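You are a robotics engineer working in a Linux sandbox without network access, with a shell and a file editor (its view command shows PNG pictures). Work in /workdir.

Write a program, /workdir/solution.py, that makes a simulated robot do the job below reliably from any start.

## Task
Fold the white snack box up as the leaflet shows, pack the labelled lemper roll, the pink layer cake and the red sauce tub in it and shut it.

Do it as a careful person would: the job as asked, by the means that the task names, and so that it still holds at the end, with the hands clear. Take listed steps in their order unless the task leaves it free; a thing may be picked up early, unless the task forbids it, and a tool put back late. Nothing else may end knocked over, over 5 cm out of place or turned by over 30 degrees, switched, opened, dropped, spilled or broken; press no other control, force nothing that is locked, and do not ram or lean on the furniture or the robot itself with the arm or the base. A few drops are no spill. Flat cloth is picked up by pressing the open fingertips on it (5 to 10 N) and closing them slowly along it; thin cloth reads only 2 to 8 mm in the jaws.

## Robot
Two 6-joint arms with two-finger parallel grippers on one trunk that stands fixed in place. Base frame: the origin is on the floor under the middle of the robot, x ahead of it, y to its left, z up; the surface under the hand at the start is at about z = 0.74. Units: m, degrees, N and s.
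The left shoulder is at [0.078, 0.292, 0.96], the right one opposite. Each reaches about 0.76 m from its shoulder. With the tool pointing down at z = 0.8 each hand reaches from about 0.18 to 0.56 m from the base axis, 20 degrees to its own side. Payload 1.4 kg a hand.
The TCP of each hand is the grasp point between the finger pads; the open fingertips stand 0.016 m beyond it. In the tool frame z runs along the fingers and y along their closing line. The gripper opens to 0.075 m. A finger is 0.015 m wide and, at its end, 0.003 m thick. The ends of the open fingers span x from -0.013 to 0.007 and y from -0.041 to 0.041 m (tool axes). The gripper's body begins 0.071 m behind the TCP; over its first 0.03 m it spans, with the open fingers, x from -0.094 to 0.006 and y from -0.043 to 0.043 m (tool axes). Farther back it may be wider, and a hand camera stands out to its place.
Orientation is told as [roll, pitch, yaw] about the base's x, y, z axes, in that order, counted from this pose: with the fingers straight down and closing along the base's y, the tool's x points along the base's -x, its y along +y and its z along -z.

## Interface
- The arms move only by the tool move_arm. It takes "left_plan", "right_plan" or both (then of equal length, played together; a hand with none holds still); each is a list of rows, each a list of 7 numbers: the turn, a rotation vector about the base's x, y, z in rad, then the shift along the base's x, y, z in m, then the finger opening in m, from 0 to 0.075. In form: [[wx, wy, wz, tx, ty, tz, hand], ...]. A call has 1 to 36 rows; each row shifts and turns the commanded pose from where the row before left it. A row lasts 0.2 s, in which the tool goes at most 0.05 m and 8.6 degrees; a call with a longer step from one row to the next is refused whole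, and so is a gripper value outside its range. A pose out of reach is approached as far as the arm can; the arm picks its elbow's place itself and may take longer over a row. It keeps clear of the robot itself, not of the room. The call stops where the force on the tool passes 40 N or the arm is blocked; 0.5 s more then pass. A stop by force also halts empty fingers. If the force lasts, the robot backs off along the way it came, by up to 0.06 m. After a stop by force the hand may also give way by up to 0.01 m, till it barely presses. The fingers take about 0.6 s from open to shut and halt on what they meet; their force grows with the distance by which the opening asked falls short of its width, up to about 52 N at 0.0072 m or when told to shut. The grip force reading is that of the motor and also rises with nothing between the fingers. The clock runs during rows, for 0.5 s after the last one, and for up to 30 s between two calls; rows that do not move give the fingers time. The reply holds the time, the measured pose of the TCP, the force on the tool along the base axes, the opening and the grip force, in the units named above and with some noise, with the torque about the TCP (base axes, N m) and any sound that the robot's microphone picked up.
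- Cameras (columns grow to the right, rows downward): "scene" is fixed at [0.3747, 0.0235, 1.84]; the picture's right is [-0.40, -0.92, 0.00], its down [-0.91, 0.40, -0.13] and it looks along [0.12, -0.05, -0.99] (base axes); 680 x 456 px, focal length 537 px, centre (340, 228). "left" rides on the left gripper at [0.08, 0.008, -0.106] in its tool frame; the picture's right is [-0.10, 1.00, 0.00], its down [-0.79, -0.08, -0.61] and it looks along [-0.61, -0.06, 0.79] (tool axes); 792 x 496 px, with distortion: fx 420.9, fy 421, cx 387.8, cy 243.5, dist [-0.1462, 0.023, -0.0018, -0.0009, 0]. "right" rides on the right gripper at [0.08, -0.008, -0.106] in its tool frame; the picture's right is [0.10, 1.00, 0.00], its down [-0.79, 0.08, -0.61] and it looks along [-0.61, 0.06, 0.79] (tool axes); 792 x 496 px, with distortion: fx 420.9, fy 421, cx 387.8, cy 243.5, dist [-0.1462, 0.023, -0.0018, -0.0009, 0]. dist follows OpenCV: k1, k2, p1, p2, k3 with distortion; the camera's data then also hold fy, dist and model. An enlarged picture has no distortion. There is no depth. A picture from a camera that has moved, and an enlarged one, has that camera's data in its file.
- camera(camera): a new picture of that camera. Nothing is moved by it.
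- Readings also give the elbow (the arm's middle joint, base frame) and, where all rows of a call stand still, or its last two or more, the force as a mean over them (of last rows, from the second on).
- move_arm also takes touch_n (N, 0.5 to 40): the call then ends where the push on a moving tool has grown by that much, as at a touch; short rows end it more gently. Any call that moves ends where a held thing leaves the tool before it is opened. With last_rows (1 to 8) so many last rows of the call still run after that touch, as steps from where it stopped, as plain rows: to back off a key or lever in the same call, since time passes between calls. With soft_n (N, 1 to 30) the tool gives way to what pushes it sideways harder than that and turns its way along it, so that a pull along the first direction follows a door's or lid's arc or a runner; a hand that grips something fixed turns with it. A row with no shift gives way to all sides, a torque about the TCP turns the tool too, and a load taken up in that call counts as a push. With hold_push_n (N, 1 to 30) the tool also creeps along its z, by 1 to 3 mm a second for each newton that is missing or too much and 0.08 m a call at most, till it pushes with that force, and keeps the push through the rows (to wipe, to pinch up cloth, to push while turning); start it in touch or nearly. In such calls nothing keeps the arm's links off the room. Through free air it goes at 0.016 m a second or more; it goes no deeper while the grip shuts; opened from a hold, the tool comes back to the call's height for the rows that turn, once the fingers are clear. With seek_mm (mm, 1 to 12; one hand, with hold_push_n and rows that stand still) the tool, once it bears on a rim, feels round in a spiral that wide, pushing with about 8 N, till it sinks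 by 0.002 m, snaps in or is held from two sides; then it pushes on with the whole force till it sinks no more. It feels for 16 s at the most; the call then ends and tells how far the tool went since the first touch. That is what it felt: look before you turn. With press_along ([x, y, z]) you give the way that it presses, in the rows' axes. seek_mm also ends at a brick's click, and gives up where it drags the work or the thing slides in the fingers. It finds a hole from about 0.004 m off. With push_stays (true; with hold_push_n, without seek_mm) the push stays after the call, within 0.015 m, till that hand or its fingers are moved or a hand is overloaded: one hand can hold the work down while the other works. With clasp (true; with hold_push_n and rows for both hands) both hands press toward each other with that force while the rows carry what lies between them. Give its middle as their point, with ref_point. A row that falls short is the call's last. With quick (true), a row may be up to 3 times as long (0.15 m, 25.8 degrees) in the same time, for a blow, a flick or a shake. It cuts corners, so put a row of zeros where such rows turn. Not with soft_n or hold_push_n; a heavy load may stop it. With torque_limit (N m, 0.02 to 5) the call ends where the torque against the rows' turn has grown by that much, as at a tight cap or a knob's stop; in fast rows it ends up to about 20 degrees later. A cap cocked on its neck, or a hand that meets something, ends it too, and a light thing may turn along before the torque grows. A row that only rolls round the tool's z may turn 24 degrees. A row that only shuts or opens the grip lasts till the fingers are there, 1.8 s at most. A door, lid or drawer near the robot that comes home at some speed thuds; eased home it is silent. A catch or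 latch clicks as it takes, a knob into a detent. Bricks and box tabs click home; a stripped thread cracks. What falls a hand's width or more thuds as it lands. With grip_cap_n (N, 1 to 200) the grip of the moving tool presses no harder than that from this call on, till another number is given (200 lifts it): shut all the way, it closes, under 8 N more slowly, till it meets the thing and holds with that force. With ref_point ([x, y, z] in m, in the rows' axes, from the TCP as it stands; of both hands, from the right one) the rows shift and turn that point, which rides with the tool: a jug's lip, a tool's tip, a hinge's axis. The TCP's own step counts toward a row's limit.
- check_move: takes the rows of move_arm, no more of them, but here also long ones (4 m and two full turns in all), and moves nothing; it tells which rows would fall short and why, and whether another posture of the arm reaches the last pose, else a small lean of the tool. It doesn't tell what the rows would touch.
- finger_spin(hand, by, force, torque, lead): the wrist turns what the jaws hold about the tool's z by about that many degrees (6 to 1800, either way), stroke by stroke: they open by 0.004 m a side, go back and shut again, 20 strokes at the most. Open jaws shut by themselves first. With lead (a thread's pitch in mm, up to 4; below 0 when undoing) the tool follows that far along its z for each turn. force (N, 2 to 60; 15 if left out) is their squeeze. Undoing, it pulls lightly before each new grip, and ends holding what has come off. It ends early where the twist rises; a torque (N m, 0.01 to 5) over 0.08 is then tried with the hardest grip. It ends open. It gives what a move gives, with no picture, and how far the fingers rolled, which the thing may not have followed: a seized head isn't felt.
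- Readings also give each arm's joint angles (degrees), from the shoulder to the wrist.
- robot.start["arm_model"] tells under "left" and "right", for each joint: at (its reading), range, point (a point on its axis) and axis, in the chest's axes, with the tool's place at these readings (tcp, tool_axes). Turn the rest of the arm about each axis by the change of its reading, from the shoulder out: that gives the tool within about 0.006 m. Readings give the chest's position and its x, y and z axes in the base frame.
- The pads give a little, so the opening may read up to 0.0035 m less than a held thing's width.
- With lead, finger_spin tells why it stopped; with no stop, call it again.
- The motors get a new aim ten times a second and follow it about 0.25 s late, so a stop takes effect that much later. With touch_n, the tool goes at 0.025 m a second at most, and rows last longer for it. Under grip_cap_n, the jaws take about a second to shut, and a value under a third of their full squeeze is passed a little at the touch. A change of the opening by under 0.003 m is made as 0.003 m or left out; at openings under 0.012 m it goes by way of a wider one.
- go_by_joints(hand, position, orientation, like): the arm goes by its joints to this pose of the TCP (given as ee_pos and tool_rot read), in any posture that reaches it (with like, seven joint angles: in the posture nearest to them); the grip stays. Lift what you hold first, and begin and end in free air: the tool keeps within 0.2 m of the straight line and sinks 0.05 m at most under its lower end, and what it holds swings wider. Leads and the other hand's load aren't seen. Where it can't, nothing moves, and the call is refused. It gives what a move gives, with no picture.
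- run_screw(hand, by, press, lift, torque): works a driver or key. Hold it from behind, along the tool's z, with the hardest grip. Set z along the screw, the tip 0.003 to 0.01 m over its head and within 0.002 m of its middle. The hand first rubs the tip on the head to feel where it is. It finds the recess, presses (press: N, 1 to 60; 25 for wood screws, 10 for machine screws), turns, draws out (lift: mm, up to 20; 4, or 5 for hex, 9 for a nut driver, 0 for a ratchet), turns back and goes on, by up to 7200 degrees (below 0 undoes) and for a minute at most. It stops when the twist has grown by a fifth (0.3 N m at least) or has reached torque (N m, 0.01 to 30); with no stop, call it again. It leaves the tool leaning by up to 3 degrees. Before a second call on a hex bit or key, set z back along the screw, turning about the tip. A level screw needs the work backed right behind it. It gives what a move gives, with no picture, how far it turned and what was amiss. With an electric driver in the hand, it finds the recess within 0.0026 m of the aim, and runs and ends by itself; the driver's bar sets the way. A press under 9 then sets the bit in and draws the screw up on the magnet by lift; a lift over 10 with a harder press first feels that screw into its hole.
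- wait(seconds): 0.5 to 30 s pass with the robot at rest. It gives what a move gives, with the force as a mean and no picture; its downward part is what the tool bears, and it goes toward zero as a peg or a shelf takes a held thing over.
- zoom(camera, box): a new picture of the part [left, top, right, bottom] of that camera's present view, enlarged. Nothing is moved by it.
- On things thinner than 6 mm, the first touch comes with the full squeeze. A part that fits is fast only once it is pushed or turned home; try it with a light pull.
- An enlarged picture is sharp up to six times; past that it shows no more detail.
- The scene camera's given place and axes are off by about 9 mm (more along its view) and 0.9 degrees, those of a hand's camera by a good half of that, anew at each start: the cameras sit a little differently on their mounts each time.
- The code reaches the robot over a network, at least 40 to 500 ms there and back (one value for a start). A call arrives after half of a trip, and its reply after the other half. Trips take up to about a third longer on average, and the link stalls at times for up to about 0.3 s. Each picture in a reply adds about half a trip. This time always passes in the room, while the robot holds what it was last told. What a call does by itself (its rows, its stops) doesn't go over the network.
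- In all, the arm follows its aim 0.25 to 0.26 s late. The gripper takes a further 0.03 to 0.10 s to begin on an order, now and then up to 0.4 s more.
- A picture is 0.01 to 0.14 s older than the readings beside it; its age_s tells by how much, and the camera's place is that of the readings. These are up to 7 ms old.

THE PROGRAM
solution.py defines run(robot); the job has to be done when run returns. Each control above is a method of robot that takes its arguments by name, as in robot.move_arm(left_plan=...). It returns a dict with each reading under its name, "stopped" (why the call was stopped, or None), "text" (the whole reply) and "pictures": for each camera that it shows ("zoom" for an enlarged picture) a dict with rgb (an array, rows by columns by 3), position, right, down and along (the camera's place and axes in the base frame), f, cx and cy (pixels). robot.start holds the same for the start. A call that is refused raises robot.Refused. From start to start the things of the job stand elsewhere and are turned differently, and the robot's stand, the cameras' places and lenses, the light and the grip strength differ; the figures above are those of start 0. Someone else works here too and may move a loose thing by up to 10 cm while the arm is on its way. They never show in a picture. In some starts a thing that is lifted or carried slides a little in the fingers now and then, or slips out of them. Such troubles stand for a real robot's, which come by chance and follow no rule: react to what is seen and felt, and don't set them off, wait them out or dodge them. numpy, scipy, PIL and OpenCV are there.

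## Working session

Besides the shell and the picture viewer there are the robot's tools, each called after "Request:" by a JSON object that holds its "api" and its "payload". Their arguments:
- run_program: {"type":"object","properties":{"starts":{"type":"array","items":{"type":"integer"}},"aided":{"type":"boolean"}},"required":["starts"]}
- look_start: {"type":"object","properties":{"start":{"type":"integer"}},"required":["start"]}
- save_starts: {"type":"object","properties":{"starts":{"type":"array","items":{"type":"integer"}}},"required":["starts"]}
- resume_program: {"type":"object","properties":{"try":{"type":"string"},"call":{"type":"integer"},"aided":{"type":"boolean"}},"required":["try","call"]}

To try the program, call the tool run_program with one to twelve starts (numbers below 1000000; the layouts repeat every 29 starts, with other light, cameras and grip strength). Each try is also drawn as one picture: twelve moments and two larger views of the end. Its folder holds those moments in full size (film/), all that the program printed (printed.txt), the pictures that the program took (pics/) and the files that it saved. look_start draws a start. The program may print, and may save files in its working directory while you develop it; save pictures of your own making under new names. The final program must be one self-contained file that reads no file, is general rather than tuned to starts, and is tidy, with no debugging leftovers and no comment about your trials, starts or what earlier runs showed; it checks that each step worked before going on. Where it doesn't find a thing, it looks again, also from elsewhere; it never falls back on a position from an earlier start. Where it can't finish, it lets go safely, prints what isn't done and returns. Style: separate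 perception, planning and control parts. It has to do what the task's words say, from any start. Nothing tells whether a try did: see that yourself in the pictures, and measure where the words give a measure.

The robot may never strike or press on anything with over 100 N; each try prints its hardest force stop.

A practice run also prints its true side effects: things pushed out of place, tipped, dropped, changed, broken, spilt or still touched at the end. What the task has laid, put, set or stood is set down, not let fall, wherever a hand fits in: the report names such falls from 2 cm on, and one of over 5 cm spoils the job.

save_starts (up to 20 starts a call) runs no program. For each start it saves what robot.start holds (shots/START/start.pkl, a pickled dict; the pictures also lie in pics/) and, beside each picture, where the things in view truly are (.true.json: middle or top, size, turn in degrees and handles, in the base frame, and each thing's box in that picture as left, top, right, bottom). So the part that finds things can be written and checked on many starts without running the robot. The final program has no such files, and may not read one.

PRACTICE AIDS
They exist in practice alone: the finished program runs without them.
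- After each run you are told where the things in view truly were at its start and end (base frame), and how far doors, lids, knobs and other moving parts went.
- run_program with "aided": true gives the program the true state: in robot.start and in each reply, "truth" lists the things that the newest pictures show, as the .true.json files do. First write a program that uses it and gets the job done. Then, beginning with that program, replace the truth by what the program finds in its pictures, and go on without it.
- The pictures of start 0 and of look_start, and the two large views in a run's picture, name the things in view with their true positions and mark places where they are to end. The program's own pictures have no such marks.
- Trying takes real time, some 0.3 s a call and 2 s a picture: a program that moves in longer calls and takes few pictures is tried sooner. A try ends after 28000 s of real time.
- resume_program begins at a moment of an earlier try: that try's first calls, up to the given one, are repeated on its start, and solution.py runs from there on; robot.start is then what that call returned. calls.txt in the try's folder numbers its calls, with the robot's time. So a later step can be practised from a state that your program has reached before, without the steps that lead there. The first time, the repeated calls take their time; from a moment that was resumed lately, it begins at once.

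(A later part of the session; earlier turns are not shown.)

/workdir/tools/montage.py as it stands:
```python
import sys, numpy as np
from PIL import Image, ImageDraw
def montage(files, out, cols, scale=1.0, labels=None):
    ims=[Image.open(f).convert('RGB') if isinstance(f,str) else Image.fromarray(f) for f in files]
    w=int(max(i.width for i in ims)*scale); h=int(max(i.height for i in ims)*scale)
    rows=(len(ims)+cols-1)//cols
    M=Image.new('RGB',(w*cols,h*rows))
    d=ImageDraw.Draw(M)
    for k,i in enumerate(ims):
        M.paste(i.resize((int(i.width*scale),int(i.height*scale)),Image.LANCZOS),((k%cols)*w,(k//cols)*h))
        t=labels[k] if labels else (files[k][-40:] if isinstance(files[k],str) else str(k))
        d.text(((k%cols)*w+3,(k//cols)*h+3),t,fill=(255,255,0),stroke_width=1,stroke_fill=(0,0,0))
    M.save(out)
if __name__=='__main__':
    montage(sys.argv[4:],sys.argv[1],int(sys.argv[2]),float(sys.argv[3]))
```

View /workdir/view/a.png

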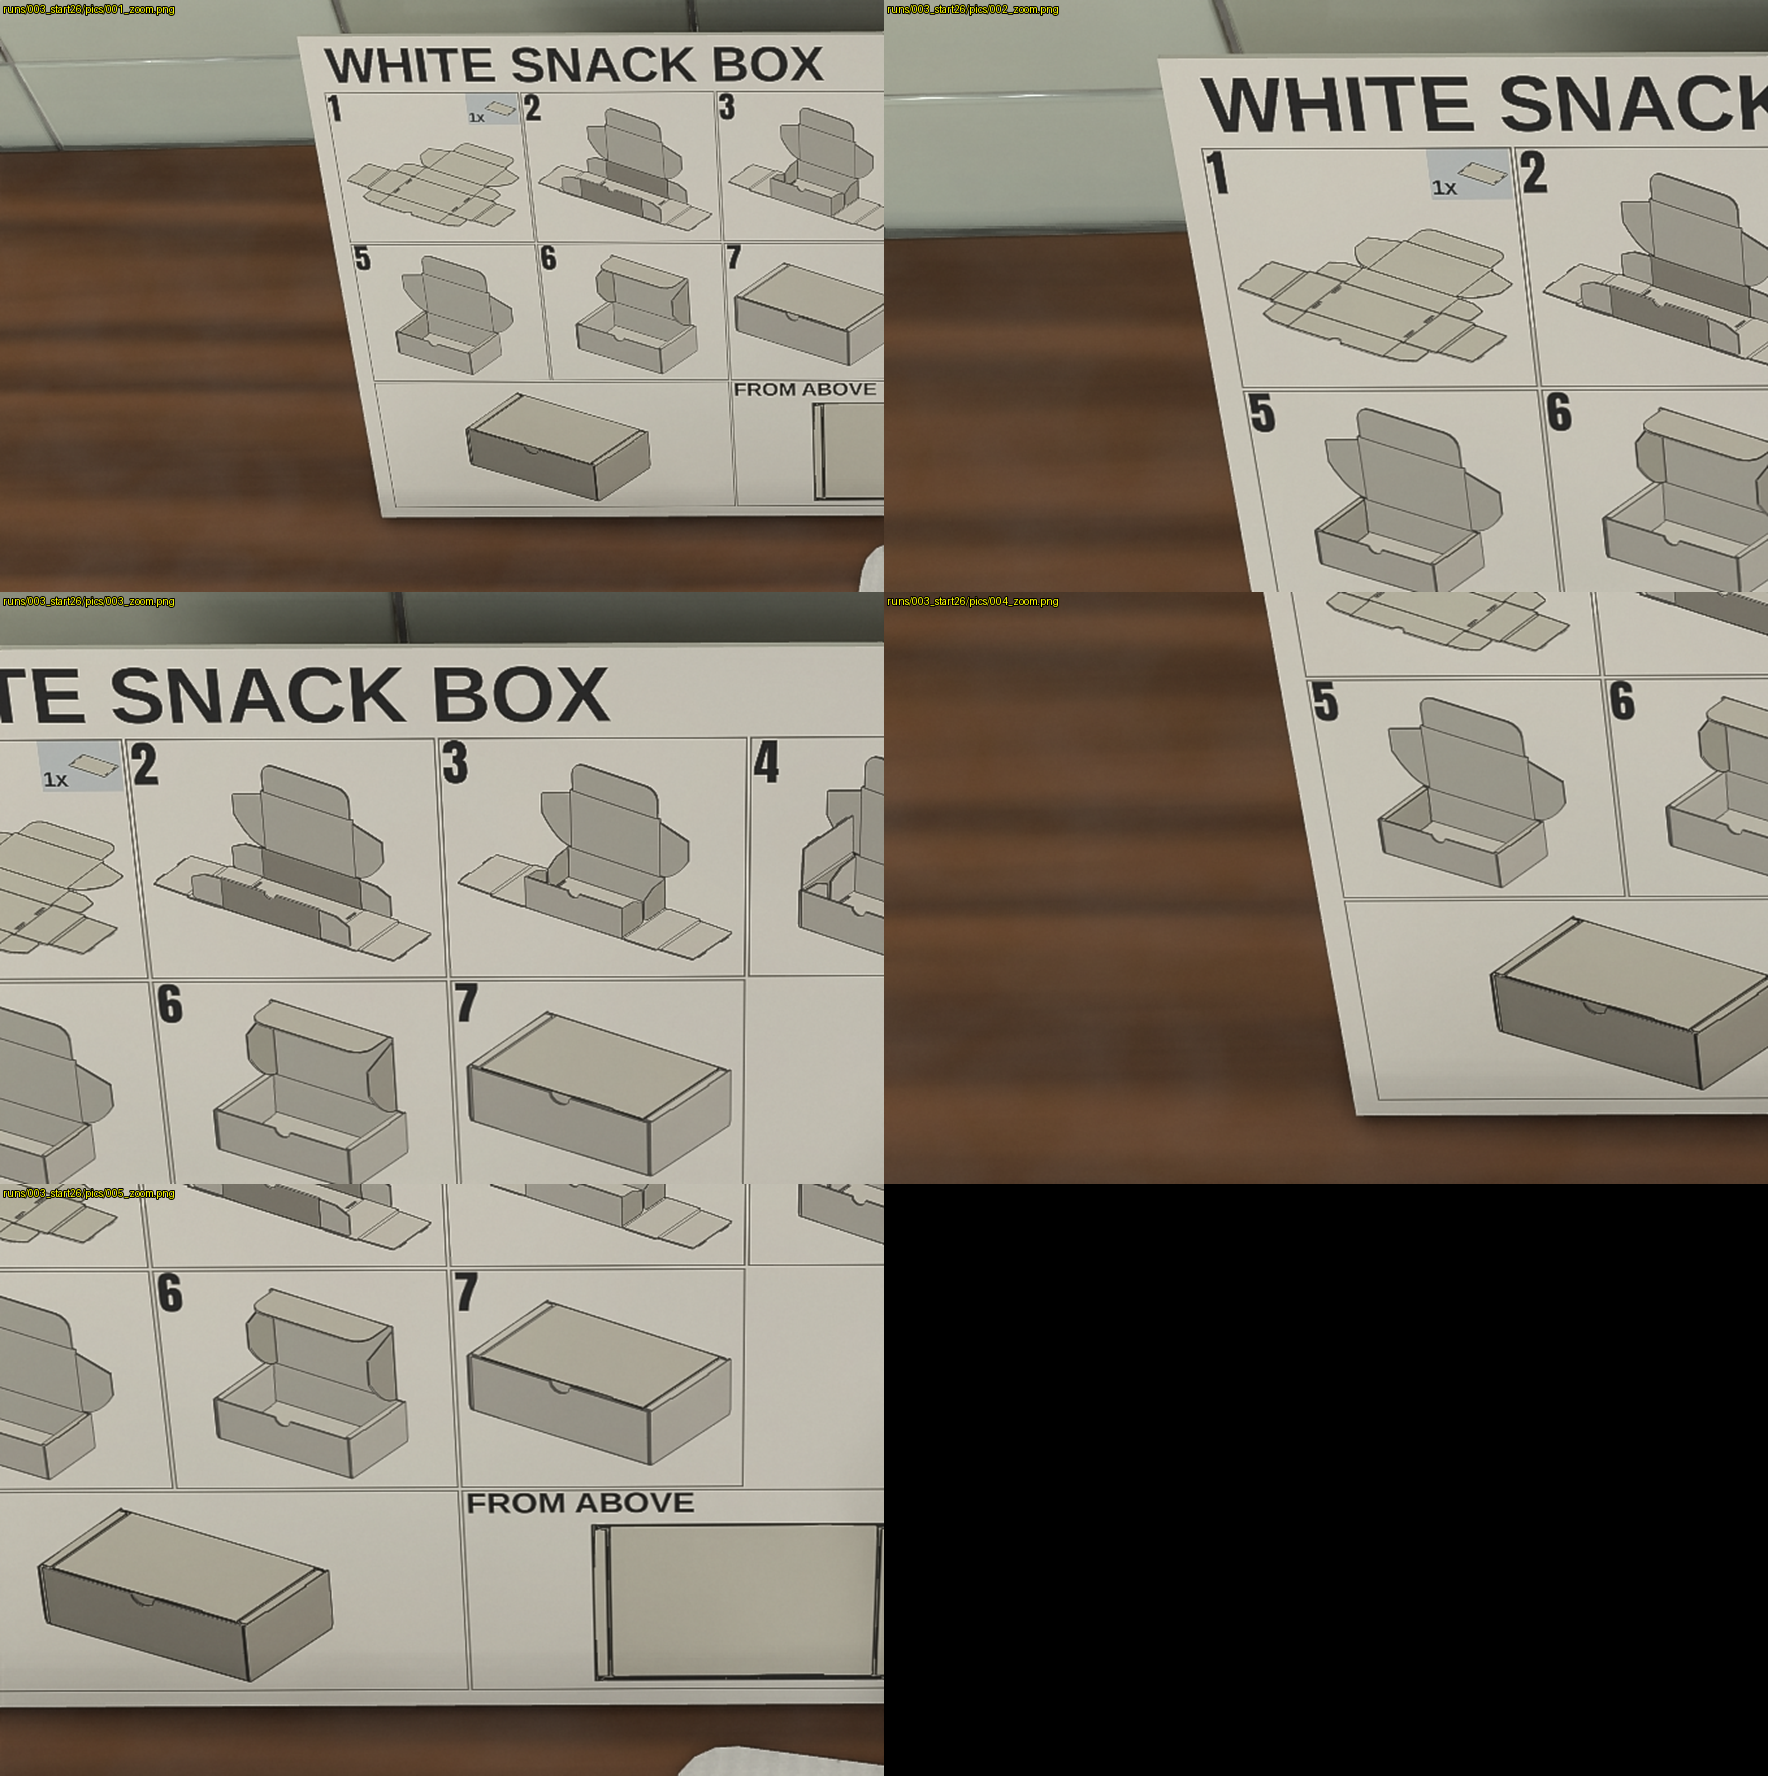

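View /workdir/runs/003_start26/film.png

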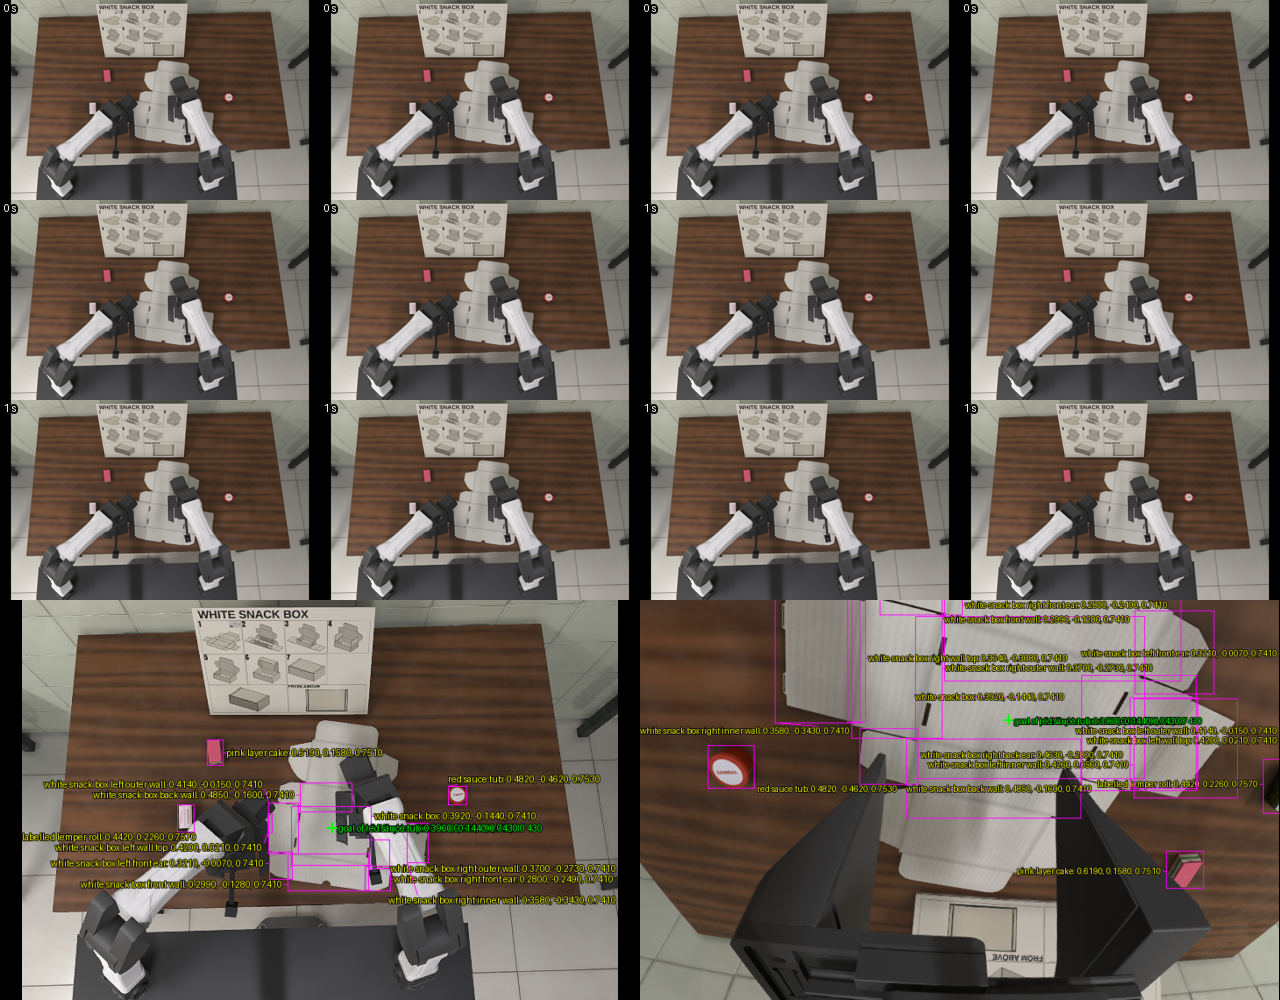

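```bash
cd /workdir && pip list 2>/dev/null | head -40; which gcc g++ cc; python3 --version
python3 - <<'E'
import json, numpy as np, pickle
from collections import defaultdict
acc=defaultdict(list)
for s in range(29):
    T={}
    for c in ['scene','left','right']:
        for t in json.load(open(f'/workdir/shots/{s}/pics/000_{c}.true.json'))['things']:
            T[t['name']]=t
    b=T['white snack box']; a=np.radians(b['yaw']); R=np.array([[np.cos(a),-np.sin(a),0],[np.sin(a),np.cos(a),0],[0,0,1]])
    for n,t in T.items():
        if 'moves' in t:
            acc[n].append(np.r_[(np.array(t['centre'])-b['centre'])@R,(np.array(t['pivot'])-b['centre'])@R,np.array(t['axis'])@R, (np.array(t.get('handles',[t['centre']])[0])-b['centre'])@R])
np.set_printoptions(precision=4,suppress=True,linewidth=200)
for n,v in acc.items(): print(n[16:].ljust(18),len(v),np.mean(v,0)[[0,1,3,4,6,7,9,10]], np.std(v,0).max().round(4))
for s in range(29):
    d=pickle.load(open(f'/workdir/shots/{s}/start.pkl','rb'))
    print(s,d['left_ee_pos'],d['left_tool_rot'],d['right_ee_pos'],d['right_tool_rot'],d['chest position'],d['pictures']['left']['f'],d['pictures']['left']['cx'],d['pictures']['left']['dist'][0])
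E
```

```text
Python 3.13.15
right lid wing     13 [ 0.1113  0.187   0.0871  0.1848 -0.0006 -0.9997  0.1352  0.1997] 0.0065
right back ear     19 [ 0.1224  0.0926  0.0947  0.0949 -0.0001 -1.0001  0.1442  0.0887] 0.0059
lid                15 [ 0.0001  0.1864 -0.0001  0.1266  1.      0.      0.0001  0.1864] 0.0055
back wall          26 [-0.0001  0.0942 -0.      0.0615  1.0003 -0.0006 -0.0001  0.0942] 0.0058
right outer wall   26 [ 0.1309  0.0001  0.0982  0.      0.0004 -1.0004  0.1309  0.0001] 0.0056
tuck flap          11 [ 0.0002  0.2751  0.0002  0.2461  0.9995 -0.001   0.0002  0.2962] 0.0048
right wall top     22 [ 0.1667  0.      0.1632  0.      0.0003 -1.0001  0.1667  0.    ] 0.0061
right inner wall   21 [ 0.202   0.0001  0.1699 -0.      0.0006 -1.      0.2264 -0.    ] 0.006
right front ear    25 [ 0.1224 -0.0926  0.0948 -0.0947  0.0003 -1.0002  0.1443 -0.0886] 0.0058
left lid wing      14 [-0.1109  0.1872 -0.0867  0.1849  0.0013  1.0005 -0.1348  0.2002] 0.0045
left back ear      18 [-0.1225  0.0927 -0.0949  0.0948  0.0003  1.     -0.1443  0.0887] 0.0046
left front ear     23 [-0.1225 -0.0927 -0.0949 -0.0947  0.0001  1.0003 -0.1444 -0.0887] 0.006
left wall top      20 [-0.167   0.0002 -0.1633  0.0001  0.001   1.0005 -0.167   0.0002] 0.0054
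left inner wall    19 [-0.2023 -0.0001 -0.1702  0.0001  0.0008  1.0007 -0.2265  0.    ] 0.0055
left outer wall    24 [-0.131  -0.     -0.0984 -0.0001  0.0006  1.0004 -0.131  -0.    ] 0.0058
front wall         23 [-0.0002 -0.0937 -0.0001 -0.0615 -1.0002 -0.0003 -0.0002 -0.0937] 0.0055
0 [0.2776, 0.1853, 1.0147] [-0.2, 0.2, 0.0] [0.3153, -0.1, 0.9515] [-0.6, 1.1, 0.1] [-0.0, -0.0001, 0.96] 420.9 387.8 -0.1462
1 [0.2639, 0.0669, 1.002] [-0.3, 0.1, -0.2] [0.3214, -0.2245, 0.9521] [-0.3, 1.2, -0.1] [-0.0001, 0.0001, 0.9601] 420.9 387.8 -0.1462
2 [0.2712, 0.0407, 0.98] [0.0, -0.3, -0.1] [0.3263, -0.2219, 0.952] [0.3, 0.0, 0.0] [0.0002, 0.0001, 0.9599] 420.9 387.8 -0.1462
3 [0.3159, 0.105, 0.9514] [-0.4, 0.1, -0.2] [0.331, -0.218, 0.9877] [0.4, -0.5, -0.1] [-0.0001, 0.0, 0.96] 420.9 387.8 -0.1462
4 [0.2921, 0.4185, 0.9872] [0.6, -0.3, 0.2] [0.3091, -0.2466, 0.9522] [-0.2, -0.1, -0.1] [-0.0001, -0.0001, 0.9598] 420.9 387.8 -0.1462
5 [0.2729, 0.02, 0.953] [0.0, -0.4, -0.2] [0.275, -0.2825, 0.9523] [0.3, 0.0, 0.0] [0.0, -0.0, 0.9602] 420.9 387.8 -0.1462
6 [0.3789, 0.4573, 0.9323] [0.8, 0.0, 0.0] [0.3471, -0.2518, 0.9876] [0.2, 0.1, -0.1] [0.0001, 0.0001, 0.9601] 420.9 387.8 -0.1462
7 [0.3146, 0.1117, 0.9777] [-0.3, 0.0, -0.2] [0.259, -0.0858, 1.014] [0.3, 0.1, -0.1] [0.0002, 0.0002, 0.9602] 420.9 387.8 -0.1462
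8 [0.2723, 0.0285, 0.9879] [-0.1, -0.4, -0.2] [0.3743, -0.3404, 0.9504] [0.3, 0.0, 0.3] [-0.0, -0.0001, 0.96] 420.9 387.8 -0.1462
9 [0.2731, 0.0135, 0.9532] [0.0, -0.4, -0.2] [0.2725, -0.1929, 1.021] [0.1, 0.2, -0.2] [-0.0001, 0.0001, 0.96] 420.9 387.8 -0.1462
10 [0.2913, 0.1596, 0.9826] [0.8, 0.9, -0.3] [0.2694, -0.0457, 0.9974] [0.0, 0.0, 0.0] [-0.0002, 0.0003, 0.9599] 420.9 387.8 -0.1462
11 [0.3706, 0.4583, 0.9503] [0.8, -0.4, 0.1] [0.3255, -0.2268, 0.9512] [0.5, -0.7, -0.1] [0.0001, -0.0002, 0.9601] 420.9 387.8 -0.1462
12 [0.2731, 0.0207, 0.953] [-0.1, -0.4, -0.2] [0.3, -0.3454, 0.9522] [0.2, -0.1, 0.4] [0.0, -0.0001, 0.9597] 420.9 387.8 -0.1462
13 [0.3049, 0.3849, 0.9521] [0.9, 0.3, 0.2] [0.3055, -0.3461, 0.9522] [0.2, -0.3, 0.3] [-0.0001, 0.0001, 0.9598] 420.9 387.8 -0.1462
14 [0.3193, 0.233, 0.952] [0.2, 0.1, -0.1] [0.2732, -0.0009, 0.9512] [-0.1, -0.1, 0.2] [-0.0, -0.0, 0.96] 420.9 387.8 -0.1462
15 [0.3198, 0.0914, 0.9529] [-0.2, 0.3, -0.3] [0.2984, -0.1492, 1.0237] [0.3, 0.1, 0.0] [-0.0001, 0.0001, 0.9599] 420.9 387.8 -0.1462
16 [0.2547, 0.4759, 0.9959] [0.9, -0.3, 0.1] [0.3119, -0.1124, 0.9515] [-0.4, 0.8, 0.1] [-0.0001, -0.0, 0.9601] 420.9 387.8 -0.1462
17 [0.3034, 0.3876, 0.9485] [0.7, 0.4, 0.0] [0.3624, -0.321, 0.9514] [0.3, 0.1, 0.4] [0.0, -0.0001, 0.96] 420.9 387.8 -0.1462
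18 [0.306, 0.3807, 0.9516] [0.7, 0.4, 0.1] [0.3074, -0.3315, 0.9525] [0.3, -0.2, 0.3] [0.0001, 0.0002, 0.96] 420.9 387.8 -0.1462
19 [0.3554, 0.1708, 0.9518] [-0.3, 0.2, 0.0] [0.3075, -0.1278, 0.9519] [0.2, 0.1, 0.2] [-0.0, 0.0, 0.96] 420.9 387.8 -0.1462
20 [0.3594, 0.1632, 0.9516] [-0.3, 0.2, 0.0] [0.3095, -0.1246, 0.9933] [0.1, 0.2, 0.1] [-0.0, 0.0002, 0.9601] 420.9 387.8 -0.1462
21 [0.2727, 0.0241, 0.9533] [-0.2, -0.5, -0.2] [0.3322, -0.4023, 0.952] [-0.2, 0.0, 0.2] [-0.0001, -0.0002, 0.96] 420.9 387.8 -0.1462
22 [0.2731, 0.0213, 0.9531] [-0.1, -0.4, -0.2] [0.3487, -0.2637, 0.9783] [0.0, 0.9, 0.0] [-0.0001, 0.0, 0.9601] 420.9 387.8 -0.1462
23 [0.3103, 0.1242, 0.9511] [0.4, 0.0, -0.2] [0.3118, -0.1165, 0.9508] [0.2, 0.3, 0.1] [-0.0001, -0.0001, 0.96] 420.9 387.8 -0.1462
24 [0.3025, 0.3909, 0.9499] [0.8, 0.1, 0.3] [0.2935, -0.3136, 0.9515] [0.2, -0.3, 0.4] [-0.0, -0.0002, 0.96] 420.9 387.8 -0.1462
25 [0.321, 0.2312, 0.9897] [0.2, 0.0, 0.0] [0.2701, -0.0328, 0.9513] [0.1, 0.3, 0.1] [0.0001, 0.0001, 0.9601] 420.9 387.8 -0.1462
26 [0.27, 0.0483, 0.952] [-0.3, -0.5, -0.2] [0.3361, -0.2064, 0.9508] [0.3, 0.2, -0.1] [-0.0, 0.0001, 0.96] 420.9 387.8 -0.1462
27 [0.2864, 0.4263, 0.9832] [1.0, 0.0, 0.3] [0.3256, -0.2231, 1.0049] [0.4, 0.0, 0.0] [-0.0, -0.0001, 0.9599] 420.9 387.8 -0.1462
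28 [0.2944, 0.1595, 0.9944] [0.1, -0.2, -0.1] [0.3521, -0.1775, 0.9518] [0.2, 0.3, -0.1] [-0.0002, -0.0, 0.9601] 420.9 387.8 -0.1462which: no gcc in (/usr/local/sbin:/usr/local/bin:/usr/sbin:/usr/bin:/sbin:/bin)
which: no g++ in (/usr/local/sbin:/usr/local/bin:/usr/sbin:/usr/bin:/sbin:/bin)
which: no cc in (/usr/local/sbin:/usr/local/bin:/usr/sbin:/usr/bin:/sbin:/bin)
```

```bash
cd /workdir && mkdir -p dev && cat > dev/kin.py <<'E'
import numpy as np
from scipy.spatial.transform import Rotation as Rot
R_DOWN=np.diag([-1.,1.,-1.])
def rv(v): return Rot.from_rotvec(v).as_matrix()
def logr(R): return Rot.from_matrix(R).as_rotvec()
def from_rpy(rpy): return Rot.from_euler('xyz',rpy,degrees=True).as_matrix()@R_DOWN
def to_rpy(R): return Rot.from_matrix(R@R_DOWN.T).as_euler('xyz',degrees=True)
def axis_rot(a,t):
    K=np.array([[0,-a[2],a[1]],[a[2],0,-a[0]],[-a[1],a[0],0]])
    return np.eye(3)+np.sin(t)*K+(1-np.cos(t))*K@K
J=[0,1,3,4,5,6]
class Chain:
    def __init__(s,m,chest=(0,0,0.96)):
        s.at=np.radians(np.array(m['at'])[J]); s.rng=np.radians(np.array(m['range'])[J])
        s.pt=np.array(m['point'])[J]+chest; ax=np.array(m['axis'])[J]; s.ax=ax/np.linalg.norm(ax,axis=1)[:,None]
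        s.tcp=np.array(m['tcp'])+chest
        u,_,vt=np.linalg.svd(np.array(m['tool_axes']).T); s.R=u@vt
    def fk(s,q,full=False):
        R=np.eye(3); t=np.zeros(3); P=[];A=[]
        for i in range(6):
            P.append(R@s.pt[i]+t); A.append(R@s.ax[i])
            Ri=axis_rot(s.ax[i],q[i]-s.at[i]); t=t+R@(s.pt[i]-Ri@s.pt[i]); R=R@Ri
        p=R@s.tcp+t
        return (p,R@s.R,np.array(P),np.array(A)) if full else (p,R@s.R)
    def jac(s,q):
        p,R,P,A=s.fk(q,True)
        return np.vstack([np.cross(A,p-P).T,A.T])
E
cat > solution.py <<'E'
import sys, os, time
import numpy as np
def run(robot):
    print(os.getcwd(), os.path.exists('/workdir/dev/kin.py'), sys.version)
    t=time.time()
    r=robot.move_arm(left_plan=[[0,0,0,0,0.04,0,0.075]]*4, right_plan=[[0,0,0,0,-0.04,0,0.075]]*4)
    print(time.time()-t, r['text'], list(r.keys()), list(r['pictures'].keys()))
    for i in range(3):
        t=time.time()
        r=robot.move_arm(left_plan=[[0,0,0,0,0,0,0.075]]*2, right_plan=[[0,0,0,0,0,0,0.075]]*2)
        print(time.time()-t, r['left_ee_pos'], r['right_ee_pos'], r['time_s'])
    for i in range(4):
        t=time.time()
        r=robot.move_arm(left_plan=[[0,0,0,0.002,0,0,0.075]]*1, right_plan=[[0,0,0,0,0,0.002,0.075]]*1)
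        print(time.time()-t, r['left_ee_pos'], r['right_ee_pos'], r['time_s'])
    t=time.time()
    r=robot.wait(seconds=10)
    print(time.time()-t, r['text'])
    t=time.time()
    r=robot.camera(camera='left')
    print(time.time()-t, r['text'], list(r.keys()))
    t=time.time()
    r=robot.check_move(left_plan=[[0,0,0,0.5,0,0,0.075]]*1)
    print(time.time()-t, r['text'], list(r.keys()))
    t=time.time()
    r=robot.zoom(camera='scene',box=[150,100,550,368])
    print(time.time()-t, r['text'], list(r.keys()))
E
```

```text
(no output)
```

Request:
{"api": "run_program", "payload": {"starts": [4], "aided": true}}

```text
start 4: the program ran to its end; ended at 18 s after 12 calls; force stops 0; side effects: none; picture: runs/004_start4/film.png
truly, at the start (base frame, m): white snack box middle [0.437, -0.146, 0.741], turned -152.0 degrees; labelled lemper roll middle [0.506, 0.13, 0.757], turned 96.0 degrees; white snack box inside top [0.439, -0.149, 0.743], turned -152.0 degrees; pink layer cake middle [0.65, 0.2, 0.751], turned -111.0 degrees; red sauce tub middle [0.35, -0.476, 0.753], turned -108.0 degrees; white snack box right wall top middle [0.29, -0.223, 0.741], turned to 0.0 degrees (shut 90.0, open 0.0); white snack box right outer wall middle [0.321, -0.207, 0.741], turned to 0.0 degrees (shut 90.0, open 0.0); white snack box right inner wall middle [0.259, -0.24, 0.741], turned to 0.0 degrees (shut 90.0, open 0.0); white snack box right back ear middle [0.372, -0.285, 0.741], turned to 0.0 degrees (shut 90.0, open 0.0); white snack box right front ear middle [0.286, -0.121, 0.741], turned to -0.0 degrees (shut 90.0, open 0.0); white snack box right lid wing middle [0.426, -0.363, 0.741], turned to 0.0 degrees (shut 90.0, open 0.0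); white snack box back wall middle [0.481, -0.229, 0.741], turned to -0.0 degrees (shut 90.0, open 0.0); white snack box front wall middle [0.394, -0.063, 0.741], turned to 0.0 degrees (shut 90.0, open 0.0); white snack box lid middle [0.524, -0.311, 0.741], turned to -0.0 degrees (shut 90.0, open 0.0); white snack box left back ear middle [0.589, -0.171, 0.741], turned to 0.0 degrees (shut 90.0, open 0.0); white snack box tuck flap middle [0.566, -0.389, 0.741], turned to -0.0 degrees (shut 90.0, open 0.0)
truly, at the end (base frame, m): white snack box middle [0.437, -0.146, 0.741], turned -152.0 degrees; labelled lemper roll middle [0.506, 0.13, 0.757], turned 96.0 degrees; white snack box inside top [0.439, -0.149, 0.743], turned -152.0 degrees; pink layer cake middle [0.65, 0.2, 0.751], turned -111.0 degrees; red sauce tub middle [0.35, -0.476, 0.753], turned -108.0 degrees; white snack box right lid wing middle [0.426, -0.363, 0.741], turned to 0.0 degrees (shut 90.0, open 0.0); white snack box right back ear middle [0.372, -0.285, 0.741], turned to 0.0 degrees (shut 90.0, open 0.0); white snack box right inner wall middle [0.259, -0.24, 0.741], turned to 0.0 degrees (shut 90.0, open 0.0); white snack box right wall top middle [0.29, -0.223, 0.741], turned to 0.0 degrees (shut 90.0, open 0.0); white snack box right outer wall middle [0.321, -0.207, 0.741], turned to 0.0 degrees (shut 90.0, open 0.0); white snack box lid middle [0.524, -0.311, 0.741], turned to -0.0 degrees (shut 90.0, open 0.0); white snack box back wall middle [0.481, -0.229, 0.741], turned to -0.0 degrees (shut 90.0, open 0.0); white snack box tuck flap middle [0.566, -0.389, 0.741], turned to -0.0 degrees (shut 90.0, open 0.0); white snack box right front ear middle [0.286, -0.121, 0.741], turned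 to -0.0 degrees (shut 90.0, open 0.0); white snack box left lid wing middle [0.623, -0.259, 0.741], turned to 0.0 degrees (shut 90.0, open 0.0); white snack box front wall middle [0.394, -0.063, 0.741], turned to 0.0 degrees (shut 90.0, open 0.0)
truly, parts that move: white snack box right wall top turns from 90 (shut) to 0 (open) degrees: 0 at the start, 0 to 0 on the way, 0 at the end; white snack box right outer wall turns from 90 (shut) to 0 (open) degrees: 0 at the start, 0 to 0 on the way, 0 at the end; white snack box right inner wall turns from 90 (shut) to 0 (open) degrees: 0 at the start, 0 to 0 on the way, 0 at the end; white snack box right back ear turns from 90 (shut) to 0 (open) degrees: 0 at the start, 0 to 0 on the way, 0 at the end; white snack box right front ear turns from 90 (shut) to 0 (open) degrees: -0 at the start, -0 to -0 on the way, -0 at the end; white snack box right lid wing turns from 90 (shut) to 0 (open) degrees: 0 at the start, 0 to 0 on the way, 0 at the end; white snack box back wall turns from 90 (shut) to 0 (open) degrees: -0 at the start, -0 to -0 on the way, -0 at the end; white snack box front wall turns from 90 (shut) to 0 (open) degrees: 0 at the start, 0 to 0 on the way, 0 at the end
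ft joints allow a turn about the tool's z of: [70.0, -170.0]
right joints allow a turn about the tool's z of: [140.0, -100.0]
chest position: [-0.0001, -0.0001, 0.9598]
chest axes: [[1.0, 0.0, 0.0], [0.0, 1.0, 0.0], [0.0, 0.0, 1.0]] ['stopped', 'text', 'time_s', 'left_ee_pos', 'left_tool_rot', 'left_contact_force', 'left_moment', 'left_opening', 'left_grip_force', 'left_joint angles', 'left_elbow', 'right_ee_pos', 'right_tool_rot', 'right_contact_force', 'right_moment', 'right_opening', 'right_grip_force', 'right_joint angles', 'right_elbow', "left joints allow a turn about the tool's z of", "right joints allow a turn about the tool's z of", 'chest position', 'chest axes', 'truth', 'pictures'] []
0.5635075569152832 [0.2902, 0.5793, 0.9871] [0.3089, -0.4069, 0.9528] 2.4
0.5673894882202148 [0.2902, 0.5793, 0.9872] [0.3089, -0.4069, 0.9528] 3.3
0.5555603504180908 [0.2903, 0.5793, 0.9872] [0.3089, -0.4069, 0.9528] 4.3
0.44418954849243164 [0.2917, 0.58, 0.9875] [0.3093, -0.4064, 0.954] 5.1
0.6325669288635254 [0.2938, 0.5801, 0.9876] [0.309, -0.4071, 0.9561] 5.8
0.4319438934326172 [0.2958, 0.5807, 0.9883] [0.3098, -0.4071, 0.958] 6.6
0.5639777183532715 [0.2984, 0.5806, 0.9879] [0.3088, -0.4073, 0.9587] 7.4
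5.580180406570435 time_s: 17.9
left_ee_pos: [0.2985, 0.5806, 0.9877]
left_tool_rot: [1.0, -0.3, 0.1]
left_contact_force: [-1.2, 0.1, 0.2]
left_mean force: [-0.44, -0.16, -0.1]
left_moment: [0.01, 0.02, -0.01]
left_opening: 0.0749
left_grip_force: 0.3
left_joint angles: [-44.6, 28.3, 0.0, 67.4, 83.5, 90.5, -44.5]
left_elbow: [0.1631, 0.4019, 1.193]
right_ee_pos: [0.3095, -0.4072, 0.9588]
right_tool_rot: [-0.6, -0.1, -0.2]
right_contact_force: [-1.5, -0.1, 0.2]
right_mean force: [-0.71, 0.38, -0.55]
right_moment: [-0.01, -0.01, -0.02]
right_opening: 0.0749
right_grip_force: 0.1
right_joint angles: [-19.8, 8.7, 0.0, 100.0, 71.0, 90.6, -19.6]
right_elbow: [0.1167, -0.32, 1.2211]
chest position: [-0.0001, -0.0001, 0.9598]
chest axes: [[1.0, 0.0, 0.0], [0.0, 1.0, 0.0], [0.0, 0.0, 1.0]]
0.8635978698730469 taken ['stopped', 'text', 'taken', 'truth', 'pictures']
0.1588153839111328 left hand would fall short: row 1 (row 1: joint 4 at its end (1 is at the shoulder); short by 0.463 m and 0.0 degrees; no clear posture reaches the last pose from here) ['stopped', 'text', 'left hand would fall short', 'truth', 'pictures']
0.4242897033691406 1.70 times; it has an f, cx and cy of its own ['stopped', 'text', '1.70 times; it has an f, cx and cy of its own', 'truth', 'pictures']
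```

```bash
cd /workdir && head -c 1500 runs/004_start4/printed.txt; cat runs/004_start4/calls.txt; ls runs/004_start4/pics
```

```text
/workdir/runs/004_start4 True 3.13.15 (main, Aug  5 2026, 12:25:43) [GCC 15.3.0]
0.8690547943115234 time_s: 1.4
left_ee_pos: [0.2901, 0.5783, 0.9864]
left_tool_rot: [0.9, -0.2, 0.4]
left_contact_force: [-3.9, -5.0, -3.1]
left_moment: [0.07, -0.03, 0.0]
left_opening: 0.0749
left_grip_force: 0.0
left_joint angles: [-45.3, 26.3, 0.0, 70.6, 82.3, 90.5, -44.9]
left_elbow: [0.1559, 0.397, 1.1968]
right_ee_pos: [0.3087, -0.4068, 0.9523]
right_tool_rot: [-0.6, 0.0, -0.2]
right_contact_force: [-3.2, 0.8, -1.1]
right_moment: [-0.06, -0.03, -0.08]
right_opening: 0.0749
right_grip_force: 0.0
right_joint angles: [-19.8, 8.7, 0.0, 101.6, 69.5, 90.6, -19.5]
right_elbow: [0.116, -0.3199, 1.2211]
left joints allow a turn about the tool's z of: [70.0, -170.0]
right joints allow a turn about the tool's z of: [140.0, -100.0]
chest position: [-0.0001, -0.0001, 0.9598]
chest axes: [[1.0, 0.0, 0.0], [0.0, 1.0, 0.0], [0.0, 0.0, 1.0]] ['stopped', 'text', 'time_s', 'left_ee_pos', 'left_tool_rot', 'left_contact_force', 'left_moment', 'left_opening', 'left_grip_force', 'left_joint angles', 'left_elbow', 'right_ee_pos', 'right_tool_rot', 'right_contact_force', 'right_moment', 'right_opening', 'right_grip_force', 'right_joint angles', 'right_elbow', "left joints allow a turn about the tool's z of", "right joints allow a turn about the tool's z of", 'chest position', 'chest axes', 'truth', 'pictures'] []
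0.5635075569152832 [0.2902, 0.5793, 0.9871] [0.3089, -0.4069, 0.9528] 2.4
0.5673894882202148 [0.2902, 01 1.4 s move_arm
2 2.4 s move_arm
3 3.3 s move_arm
4 4.3 s move_arm
5 5.1 s move_arm
6 5.8 s move_arm
7 6.6 s move_arm
8 7.4 s move_arm
9 17.9 s wait
10 18.0 s camera
11 18.1 s check_move
12 18.2 s zoom
000_left.json
000_left.png
000_right.json
000_right.png
000_scene.json
000_scene.png
012_left.json
012_left.png
014_zoom.json
014_zoom.png
```

```bash
cd /workdir && cat > dev/lib.py <<'E'
import numpy as np, pickle, time
from kin import *
H=('left','right')
def unit(v): v=np.asarray(v,float); return v/np.linalg.norm(v)
def frame(z,x=None,y=None):
    z=unit(z)
    if x is not None:
        x=np.asarray(x,float); x=unit(x-z*(x@z)); y=np.cross(z,x)
    else:
        y=np.asarray(y,float); y=unit(y-z*(y@z)); x=np.cross(y,z)
    return np.column_stack([x,y,z])
class Dev:
    def __init__(s,robot,state=None):
        s.r=robot; s.last=robot.start; s.log=[]
        s.cmd={h:(np.array(robot.start[h+'_ee_pos']),from_rpy(robot.start[h+'_tool_rot'])) for h in H} if state is None else state['cmd']
        s.grip={h:0.075 for h in H} if state is None else state['grip']
        s.n=0 if state is None else state['n']
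    def call(s,name,**k):
        r=getattr(s.r,name)(**k); s.n+=1
        if 'left_ee_pos' in r: s.last=r
        s.log.append((name,k,{a:b for a,b in r.items() if a!='pictures'},{c:{a:b for a,b in p.items() if a!='rgb'} for c,p in r['pictures'].items()},dict(s.cmd)))
        return r
    def save(s): pickle.dump(s.log,open('log.pkl','wb'))
    def pose(s,h): return np.array(s.last[h+'_ee_pos']),from_rpy(s.last[h+'_tool_rot'])
    def rows(s,h,way,step=0.04,turn=8.0):
        p,R=s.cmd[h]; g=s.grip[h]; out=[]
        for w in way:
            p1=p if w[0] is None else np.asarray(w[0],float); R1=R if len(w)<2 or w[1] is None else w[1]; g1=g if len(w)<3 or w[2] is None else w[2]
            d=p1-p; o=logr(R1@R.T)
            n=int(max(1,np.ceil(np.linalg.norm(d)/step),np.ceil(np.degrees(np.linalg.norm(o))/turn)))
            for i in range(n): out.append([*(o/n),*(d/n),g+(g1-g)*(i+1)/n])
            p,R,g=p1,R1,g1
        s.cmd[h]=(p,R); s.grip[h]=g
        return out
    def move(s,left=None,right=None,step=0.04,turn=8.0,**k):
        P={h:s.rows(h,w,step,turn) for h,w in (('left',left),('right',right)) if w}
        n=max(len(v) for v in P.values())
        for h in P: P[h]+= [[0]*6+[s.grip[h]]]*(n-len(P[h]))
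        for i in range(0,n,36):
            r=s.call('move_arm',**{h+'_plan':[[float(x) for x in row] for row in v[i:i+36]] for h,v in P.items()},**k)
            if r['stopped']: print('STOPPED',s.n,r['stopped']); break
        return r
    def joints(s,h,p,R,like=None):
        k={} if like is None else dict(like=like)
        s.cmd[h]=(np.array(p,float),R)
        return s.call('go_by_joints',hand=h,position=[float(x) for x in p],orientation=[float(x) for x in to_rpy(R)],**k)
    def cam(s,c): return s.call('camera',camera=c)['pictures'][c]
    def zoom_at(s,p,half,scene):
        d=np.asarray(p)-scene['position']; z=d@scene['along']
        u=scene['cx']+scene['f']*(d@scene['right'])/z; v=scene['cy']+scene['f']*(d@scene['down'])/z; w=scene['f']*half/z; hh=w*456/680
        u=np.clip(u,w,680-w); v=np.clip(v,hh,456-hh)
        return s.call('zoom',camera='scene',box=[int(u-w),int(v-hh),int(u+w),int(v+hh)])['pictures']['zoom']
    def show(s,h,tag=''):
        p,R=s.pose(h); L=s.last
        print(tag,s.n,h,'p',p.round(4),'err mm',((p-s.cmd[h][0])*1e3).round(1),'deg',np.degrees(logr(R@s.cmd[h][1].T)).round(1),'F',L[h+'_contact_force'],'q',L[h+'_joint angles'],'open',L[h+'_opening'])
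E
cat > solution.py <<'E'
import sys; sys.path.insert(0,'/workdir/dev')
from lib import *
def run(robot):
    d=Dev(robot); sc=robot.start['pictures']['scene']
    d.move(right=[([0.25,-0.6,1.0],)])
    c=np.array([0.437,-0.146,0.741]); a=np.radians(-152); B=axis_rot([0,0,1],a)
    d.zoom_at(c+B@[0,0.09,0],0.38,sc)
    for q in ([0.12,-0.06,0],[-0.12,-0.06,0],[0.12,0.08,0],[-0.12,0.08,0],[0.07,0.22,0],[-0.07,0.22,0]):
        d.zoom_at(c+B@q,0.14,sc)
    P=np.array([0.45,-0.05,1.05])
    d.move(right=[([0.42,-0.3,1.05],frame([1,0,0],x=[0,0,-1]))]); d.show('right')
    z=unit([1,0.6,0]); y=np.cross(z,[0,0,-1])
    for g in (0.075,0.0):
        for ang in (0,-45,-90,0,90):
            R=axis_rot(z,np.radians(ang))@frame(z,x=[0,0,-1])
            d.move(right=[(P,R,g)]); d.show('right')
            d.zoom_at(P-z*0.06,0.16,sc)
            if ang in (0,-90): d.zoom_at(P-z*0.02,0.07,sc)
        d.cam('right')
    d.save()
E
```

```text
(no output)
```

Request:
{"api": "run_program", "payload": {"starts": [4], "aided": true}}

```text
start 4: the program ran to its end; ended at 32 s after 37 calls; force stops 0; side effects: none; picture: runs/005_start4/film.png
truly, at the start (base frame, m): white snack box middle [0.437, -0.146, 0.741], turned -152.0 degrees; labelled lemper roll middle [0.506, 0.13, 0.757], turned 96.0 degrees; white snack box inside top [0.439, -0.149, 0.743], turned -152.0 degrees; pink layer cake middle [0.65, 0.2, 0.751], turned -111.0 degrees; red sauce tub middle [0.35, -0.476, 0.753], turned -108.0 degrees; white snack box right wall top middle [0.29, -0.223, 0.741], turned to 0.0 degrees (shut 90.0, open 0.0); white snack box right outer wall middle [0.321, -0.207, 0.741], turned to 0.0 degrees (shut 90.0, open 0.0); white snack box right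 inner wall middle [0.259, -0.24, 0.741], turned to 0.0 degrees (shut 90.0, open 0.0); white snack box right back ear middle [0.372, -0.285, 0.741], turned to 0.0 degrees (shut 90.0, open 0.0); white snack box right front ear middle [0.286, -0.121, 0.741], turned to -0.0 degrees (shut 90.0, open 0.0); white snack box right lid wing middle [0.426, -0.363, 0.741], turned to 0.0 degrees (shut 90.0, open 0.0); white snack box back wall middle [0.481, -0.229, 0.741], turned to -0.0 degrees (shut 90.0, open 0.0); white snack box front wall middle [0.394, -0.063, 0.741], turned to 0.0 degrees (shut 90.0, open 0.0); white snack box lid middle [0.524, -0.311, 0.741], turned to -0.0 degrees (shut 90.0, open 0.0); white snack box left back ear middle [0.589, -0.171, 0.741], turned to 0.0 degrees (shut 90.0, open 0.0); white snack box tuck flap middle [0.566, -0.389, 0.741], turned to -0.0 degrees (shut 90.0, open 0.0)
truly, at the end (base frame, m): white snack box middle [0.437, -0.146, 0.741], turned -152.0 degrees; labelled lemper roll middle [0.506, 0.13, 0.757], turned 96.0 degrees; white snack box inside top [0.439, -0.149, 0.743], turned -152.0 degrees; pink layer cake middle [0.65, 0.2, 0.751], turned -111.0 degrees; red sauce tub middle [0.35, -0.476, 0.753], turned -108.0 degrees; white snack box front wall middle [0.394, -0.063, 0.741], turned to 0.0 degrees (shut 90.0, open 0.0); white snack box left front ear middle [0.502, -0.007, 0.741], turned to -0.0 degrees (shut 90.0, open 0.0); white snack box left outer wall middle [0.553, -0.085, 0.741], turned to 0.0 degrees (shut 90.0, open 0.0); white snack box left wall top middle [0.585, -0.068, 0.741], turned to 0.0 degrees (shut 90.0, open 0.0); white snack box left inner wall middle [0.616, -0.051, 0.741], turned to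 0.0 degrees (shut 90.0, open 0.0); white snack box right front ear middle [0.286, -0.121, 0.741], turned to -0.0 degrees (shut 90.0, open 0.0); white snack box back wall middle [0.481, -0.229, 0.741], turned to -0.0 degrees (shut 90.0, open 0.0); white snack box left back ear middle [0.589, -0.171, 0.741], turned to 0.0 degrees (shut 90.0, open 0.0); white snack box right outer wall middle [0.321, -0.207, 0.741], turned to 0.0 degrees (shut 90.0, open 0.0); white snack box right wall top middle [0.29, -0.223, 0.741], turned to 0.0 degrees (shut 90.0, open 0.0); white snack box right back ear middle [0.372, -0.285, 0.741], turned to 0.0 degrees (shut 90.0, open 0.0)
truly, parts that move: white snack box right wall top turns from 90 (shut) to 0 (open) degrees: 0 at the start, 0 to 0 on the way, 0 at the end; white snack box right outer wall turns from 90 (shut) to 0 (open) degrees: 0 at the start, 0 to 0 on the way, 0 at the end; white snack box right inner wall turns from 90 (shut) to 0 (open) degrees: 0 at the start, 0 to 0 on the way, 0 at the end; white snack box right back ear turns from 90 (shut) to 0 (open) degrees: 0 at the start, 0 to 0 on the way, 0 at the end; white snack box right front ear turns from 90 (shut) to 0 (open) degrees: -0 at the start, -0 to -0 on the way, -0 at the end; white snack box right lid wing turns from 90 (shut) to 0 (open) degrees: 0 at the start, 0 to 0 on the way, 0 at the end; white snack box back wall turns from 90 (shut) to 0 (open) degrees: -0 at the start, -0 to -0 on the way, -0 at the end; white snack box front wall turns from 90 (shut) to 0 (open) degrees: 0 at the start, 0 to 0 on the way, 0 at the end
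 9 right p [ 0.4207 -0.2988  1.0516] err mm [0.7 1.2 1.6] deg [-0.1  0.1  0.4] F [-2.1, -1.2, 0.3] q [0.0, -30.7, 0.0, 155.6, -34.9, 89.6, -0.1] open 0.0749
 10 right p [ 0.4499 -0.052   1.0488] err mm [-0.1 -2.  -1.2] deg [-0.1  0.4 -0.6] F [-2.7, -1.3, -0.2] q [33.5, -3.1, 0.0, 137.6, -44.2, 93.1, 0.2] open 0.0749
 13 right p [ 0.4505 -0.0502  1.0519] err mm [ 0.5 -0.2  1.9] deg [0.3 0.2 0. ] F [-1.1, -1.3, -0.6] q [39.4, -0.7, 0.0, 138.3, -47.6, 98.4, -44.7] open 0.0749
 15 right p [ 0.4508 -0.049   1.0521] err mm [0.8 1.  2.1] deg [0.2 0.  0.1] F [0.0, -0.4, 2.3] q [41.9, 5.2, 0.0, 141.2, -56.5, 100.9, -89.8] open 0.0749
 18 right p [ 0.4498 -0.049   1.0476] err mm [-0.2  1.  -2.4] deg [-0.4  0.2 -0.2] F [-0.2, 1.3, -0.5] q [33.9, -2.6, 0.0, 137.6, -44.7, 93.0, -0.2] open 0.0749
 21 right p [ 0.4504 -0.0502  1.0516] err mm [ 0.4 -0.2  1.6] deg [ 0.1 -0.1 -0.1] F [-1.1, -0.5, 0.9] q [25.1, 4.4, 0.0, 142.4, -56.9, 84.2, 90.0] open 0.0749
 24 right p [ 0.4502 -0.0496  1.0468] err mm [ 0.2  0.4 -3.2] deg [0.1 0.5 0. ] F [-0.5, -0.5, 0.7] q [33.6, -2.5, 0.0, 137.6, -44.7, 92.5, 0.4] open 0.0
 27 right p [ 0.4511 -0.0505  1.0541] err mm [ 1.1 -0.5  4.1] deg [0.4 0.1 0.2] F [0.0, -0.1, -0.4] q [39.2, -0.9, 0.0, 138.1, -47.2, 98.1, -44.6] open 0.0
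 29 right p [ 0.4515 -0.0481  1.0528] err mm [1.5 1.9 2.8] deg [0.2 0.  0.1] F [0.0, -1.0, -0.4] q [42.0, 5.3, 0.0, 140.9, -56.3, 101.0, -89.8] open 0.0
 32 right p [ 0.4506 -0.0493  1.0466] err mm [ 0.6  0.7 -3.4] deg [-0.5  0.3 -0.1] F [-0.2, 0.6, -1.1] q [33.7, -2.4, 0.0, 137.5, -44.5, 92.8, -0.2] open 0.0
 35 right p [ 0.4507 -0.0491  1.0527] err mm [0.7 0.9 2.7] deg [-0.2 -0.3 -0.1] F [-0.7, 0.5, 1.1] q [25.3, 4.3, 0.0, 142.1, -56.6, 84.3, 89.8] open 0.0
```

```bash
cd /workdir && ls runs/005_start4/pics/*.png | xargs -n1 basename | tr '\n' ' '; P=runs/005_start4/pics; F=($(ls $P/*zoom.png)); python3 tools/montage.py view/a.png 3 1.0 ${F[@]:0:7};  python3 tools/montage.py view/b.png 3 0.95 ${F[@]:7:8} $(ls $P/*right.png | tail -1)
```

```text
000_left.png 000_right.png 000_scene.png 002_zoom.png 003_zoom.png 004_zoom.png 005_zoom.png 006_zoom.png 007_zoom.png 008_zoom.png 012_zoom.png 013_zoom.png 015_zoom.png 018_zoom.png 019_zoom.png 021_zoom.png 022_zoom.png 025_zoom.png 026_right.png 028_zoom.png 029_zoom.png 032_zoom.png 034_zoom.png 035_zoom.png 038_zoom.png 039_zoom.png 041_zoom.png 042_right.png 
```

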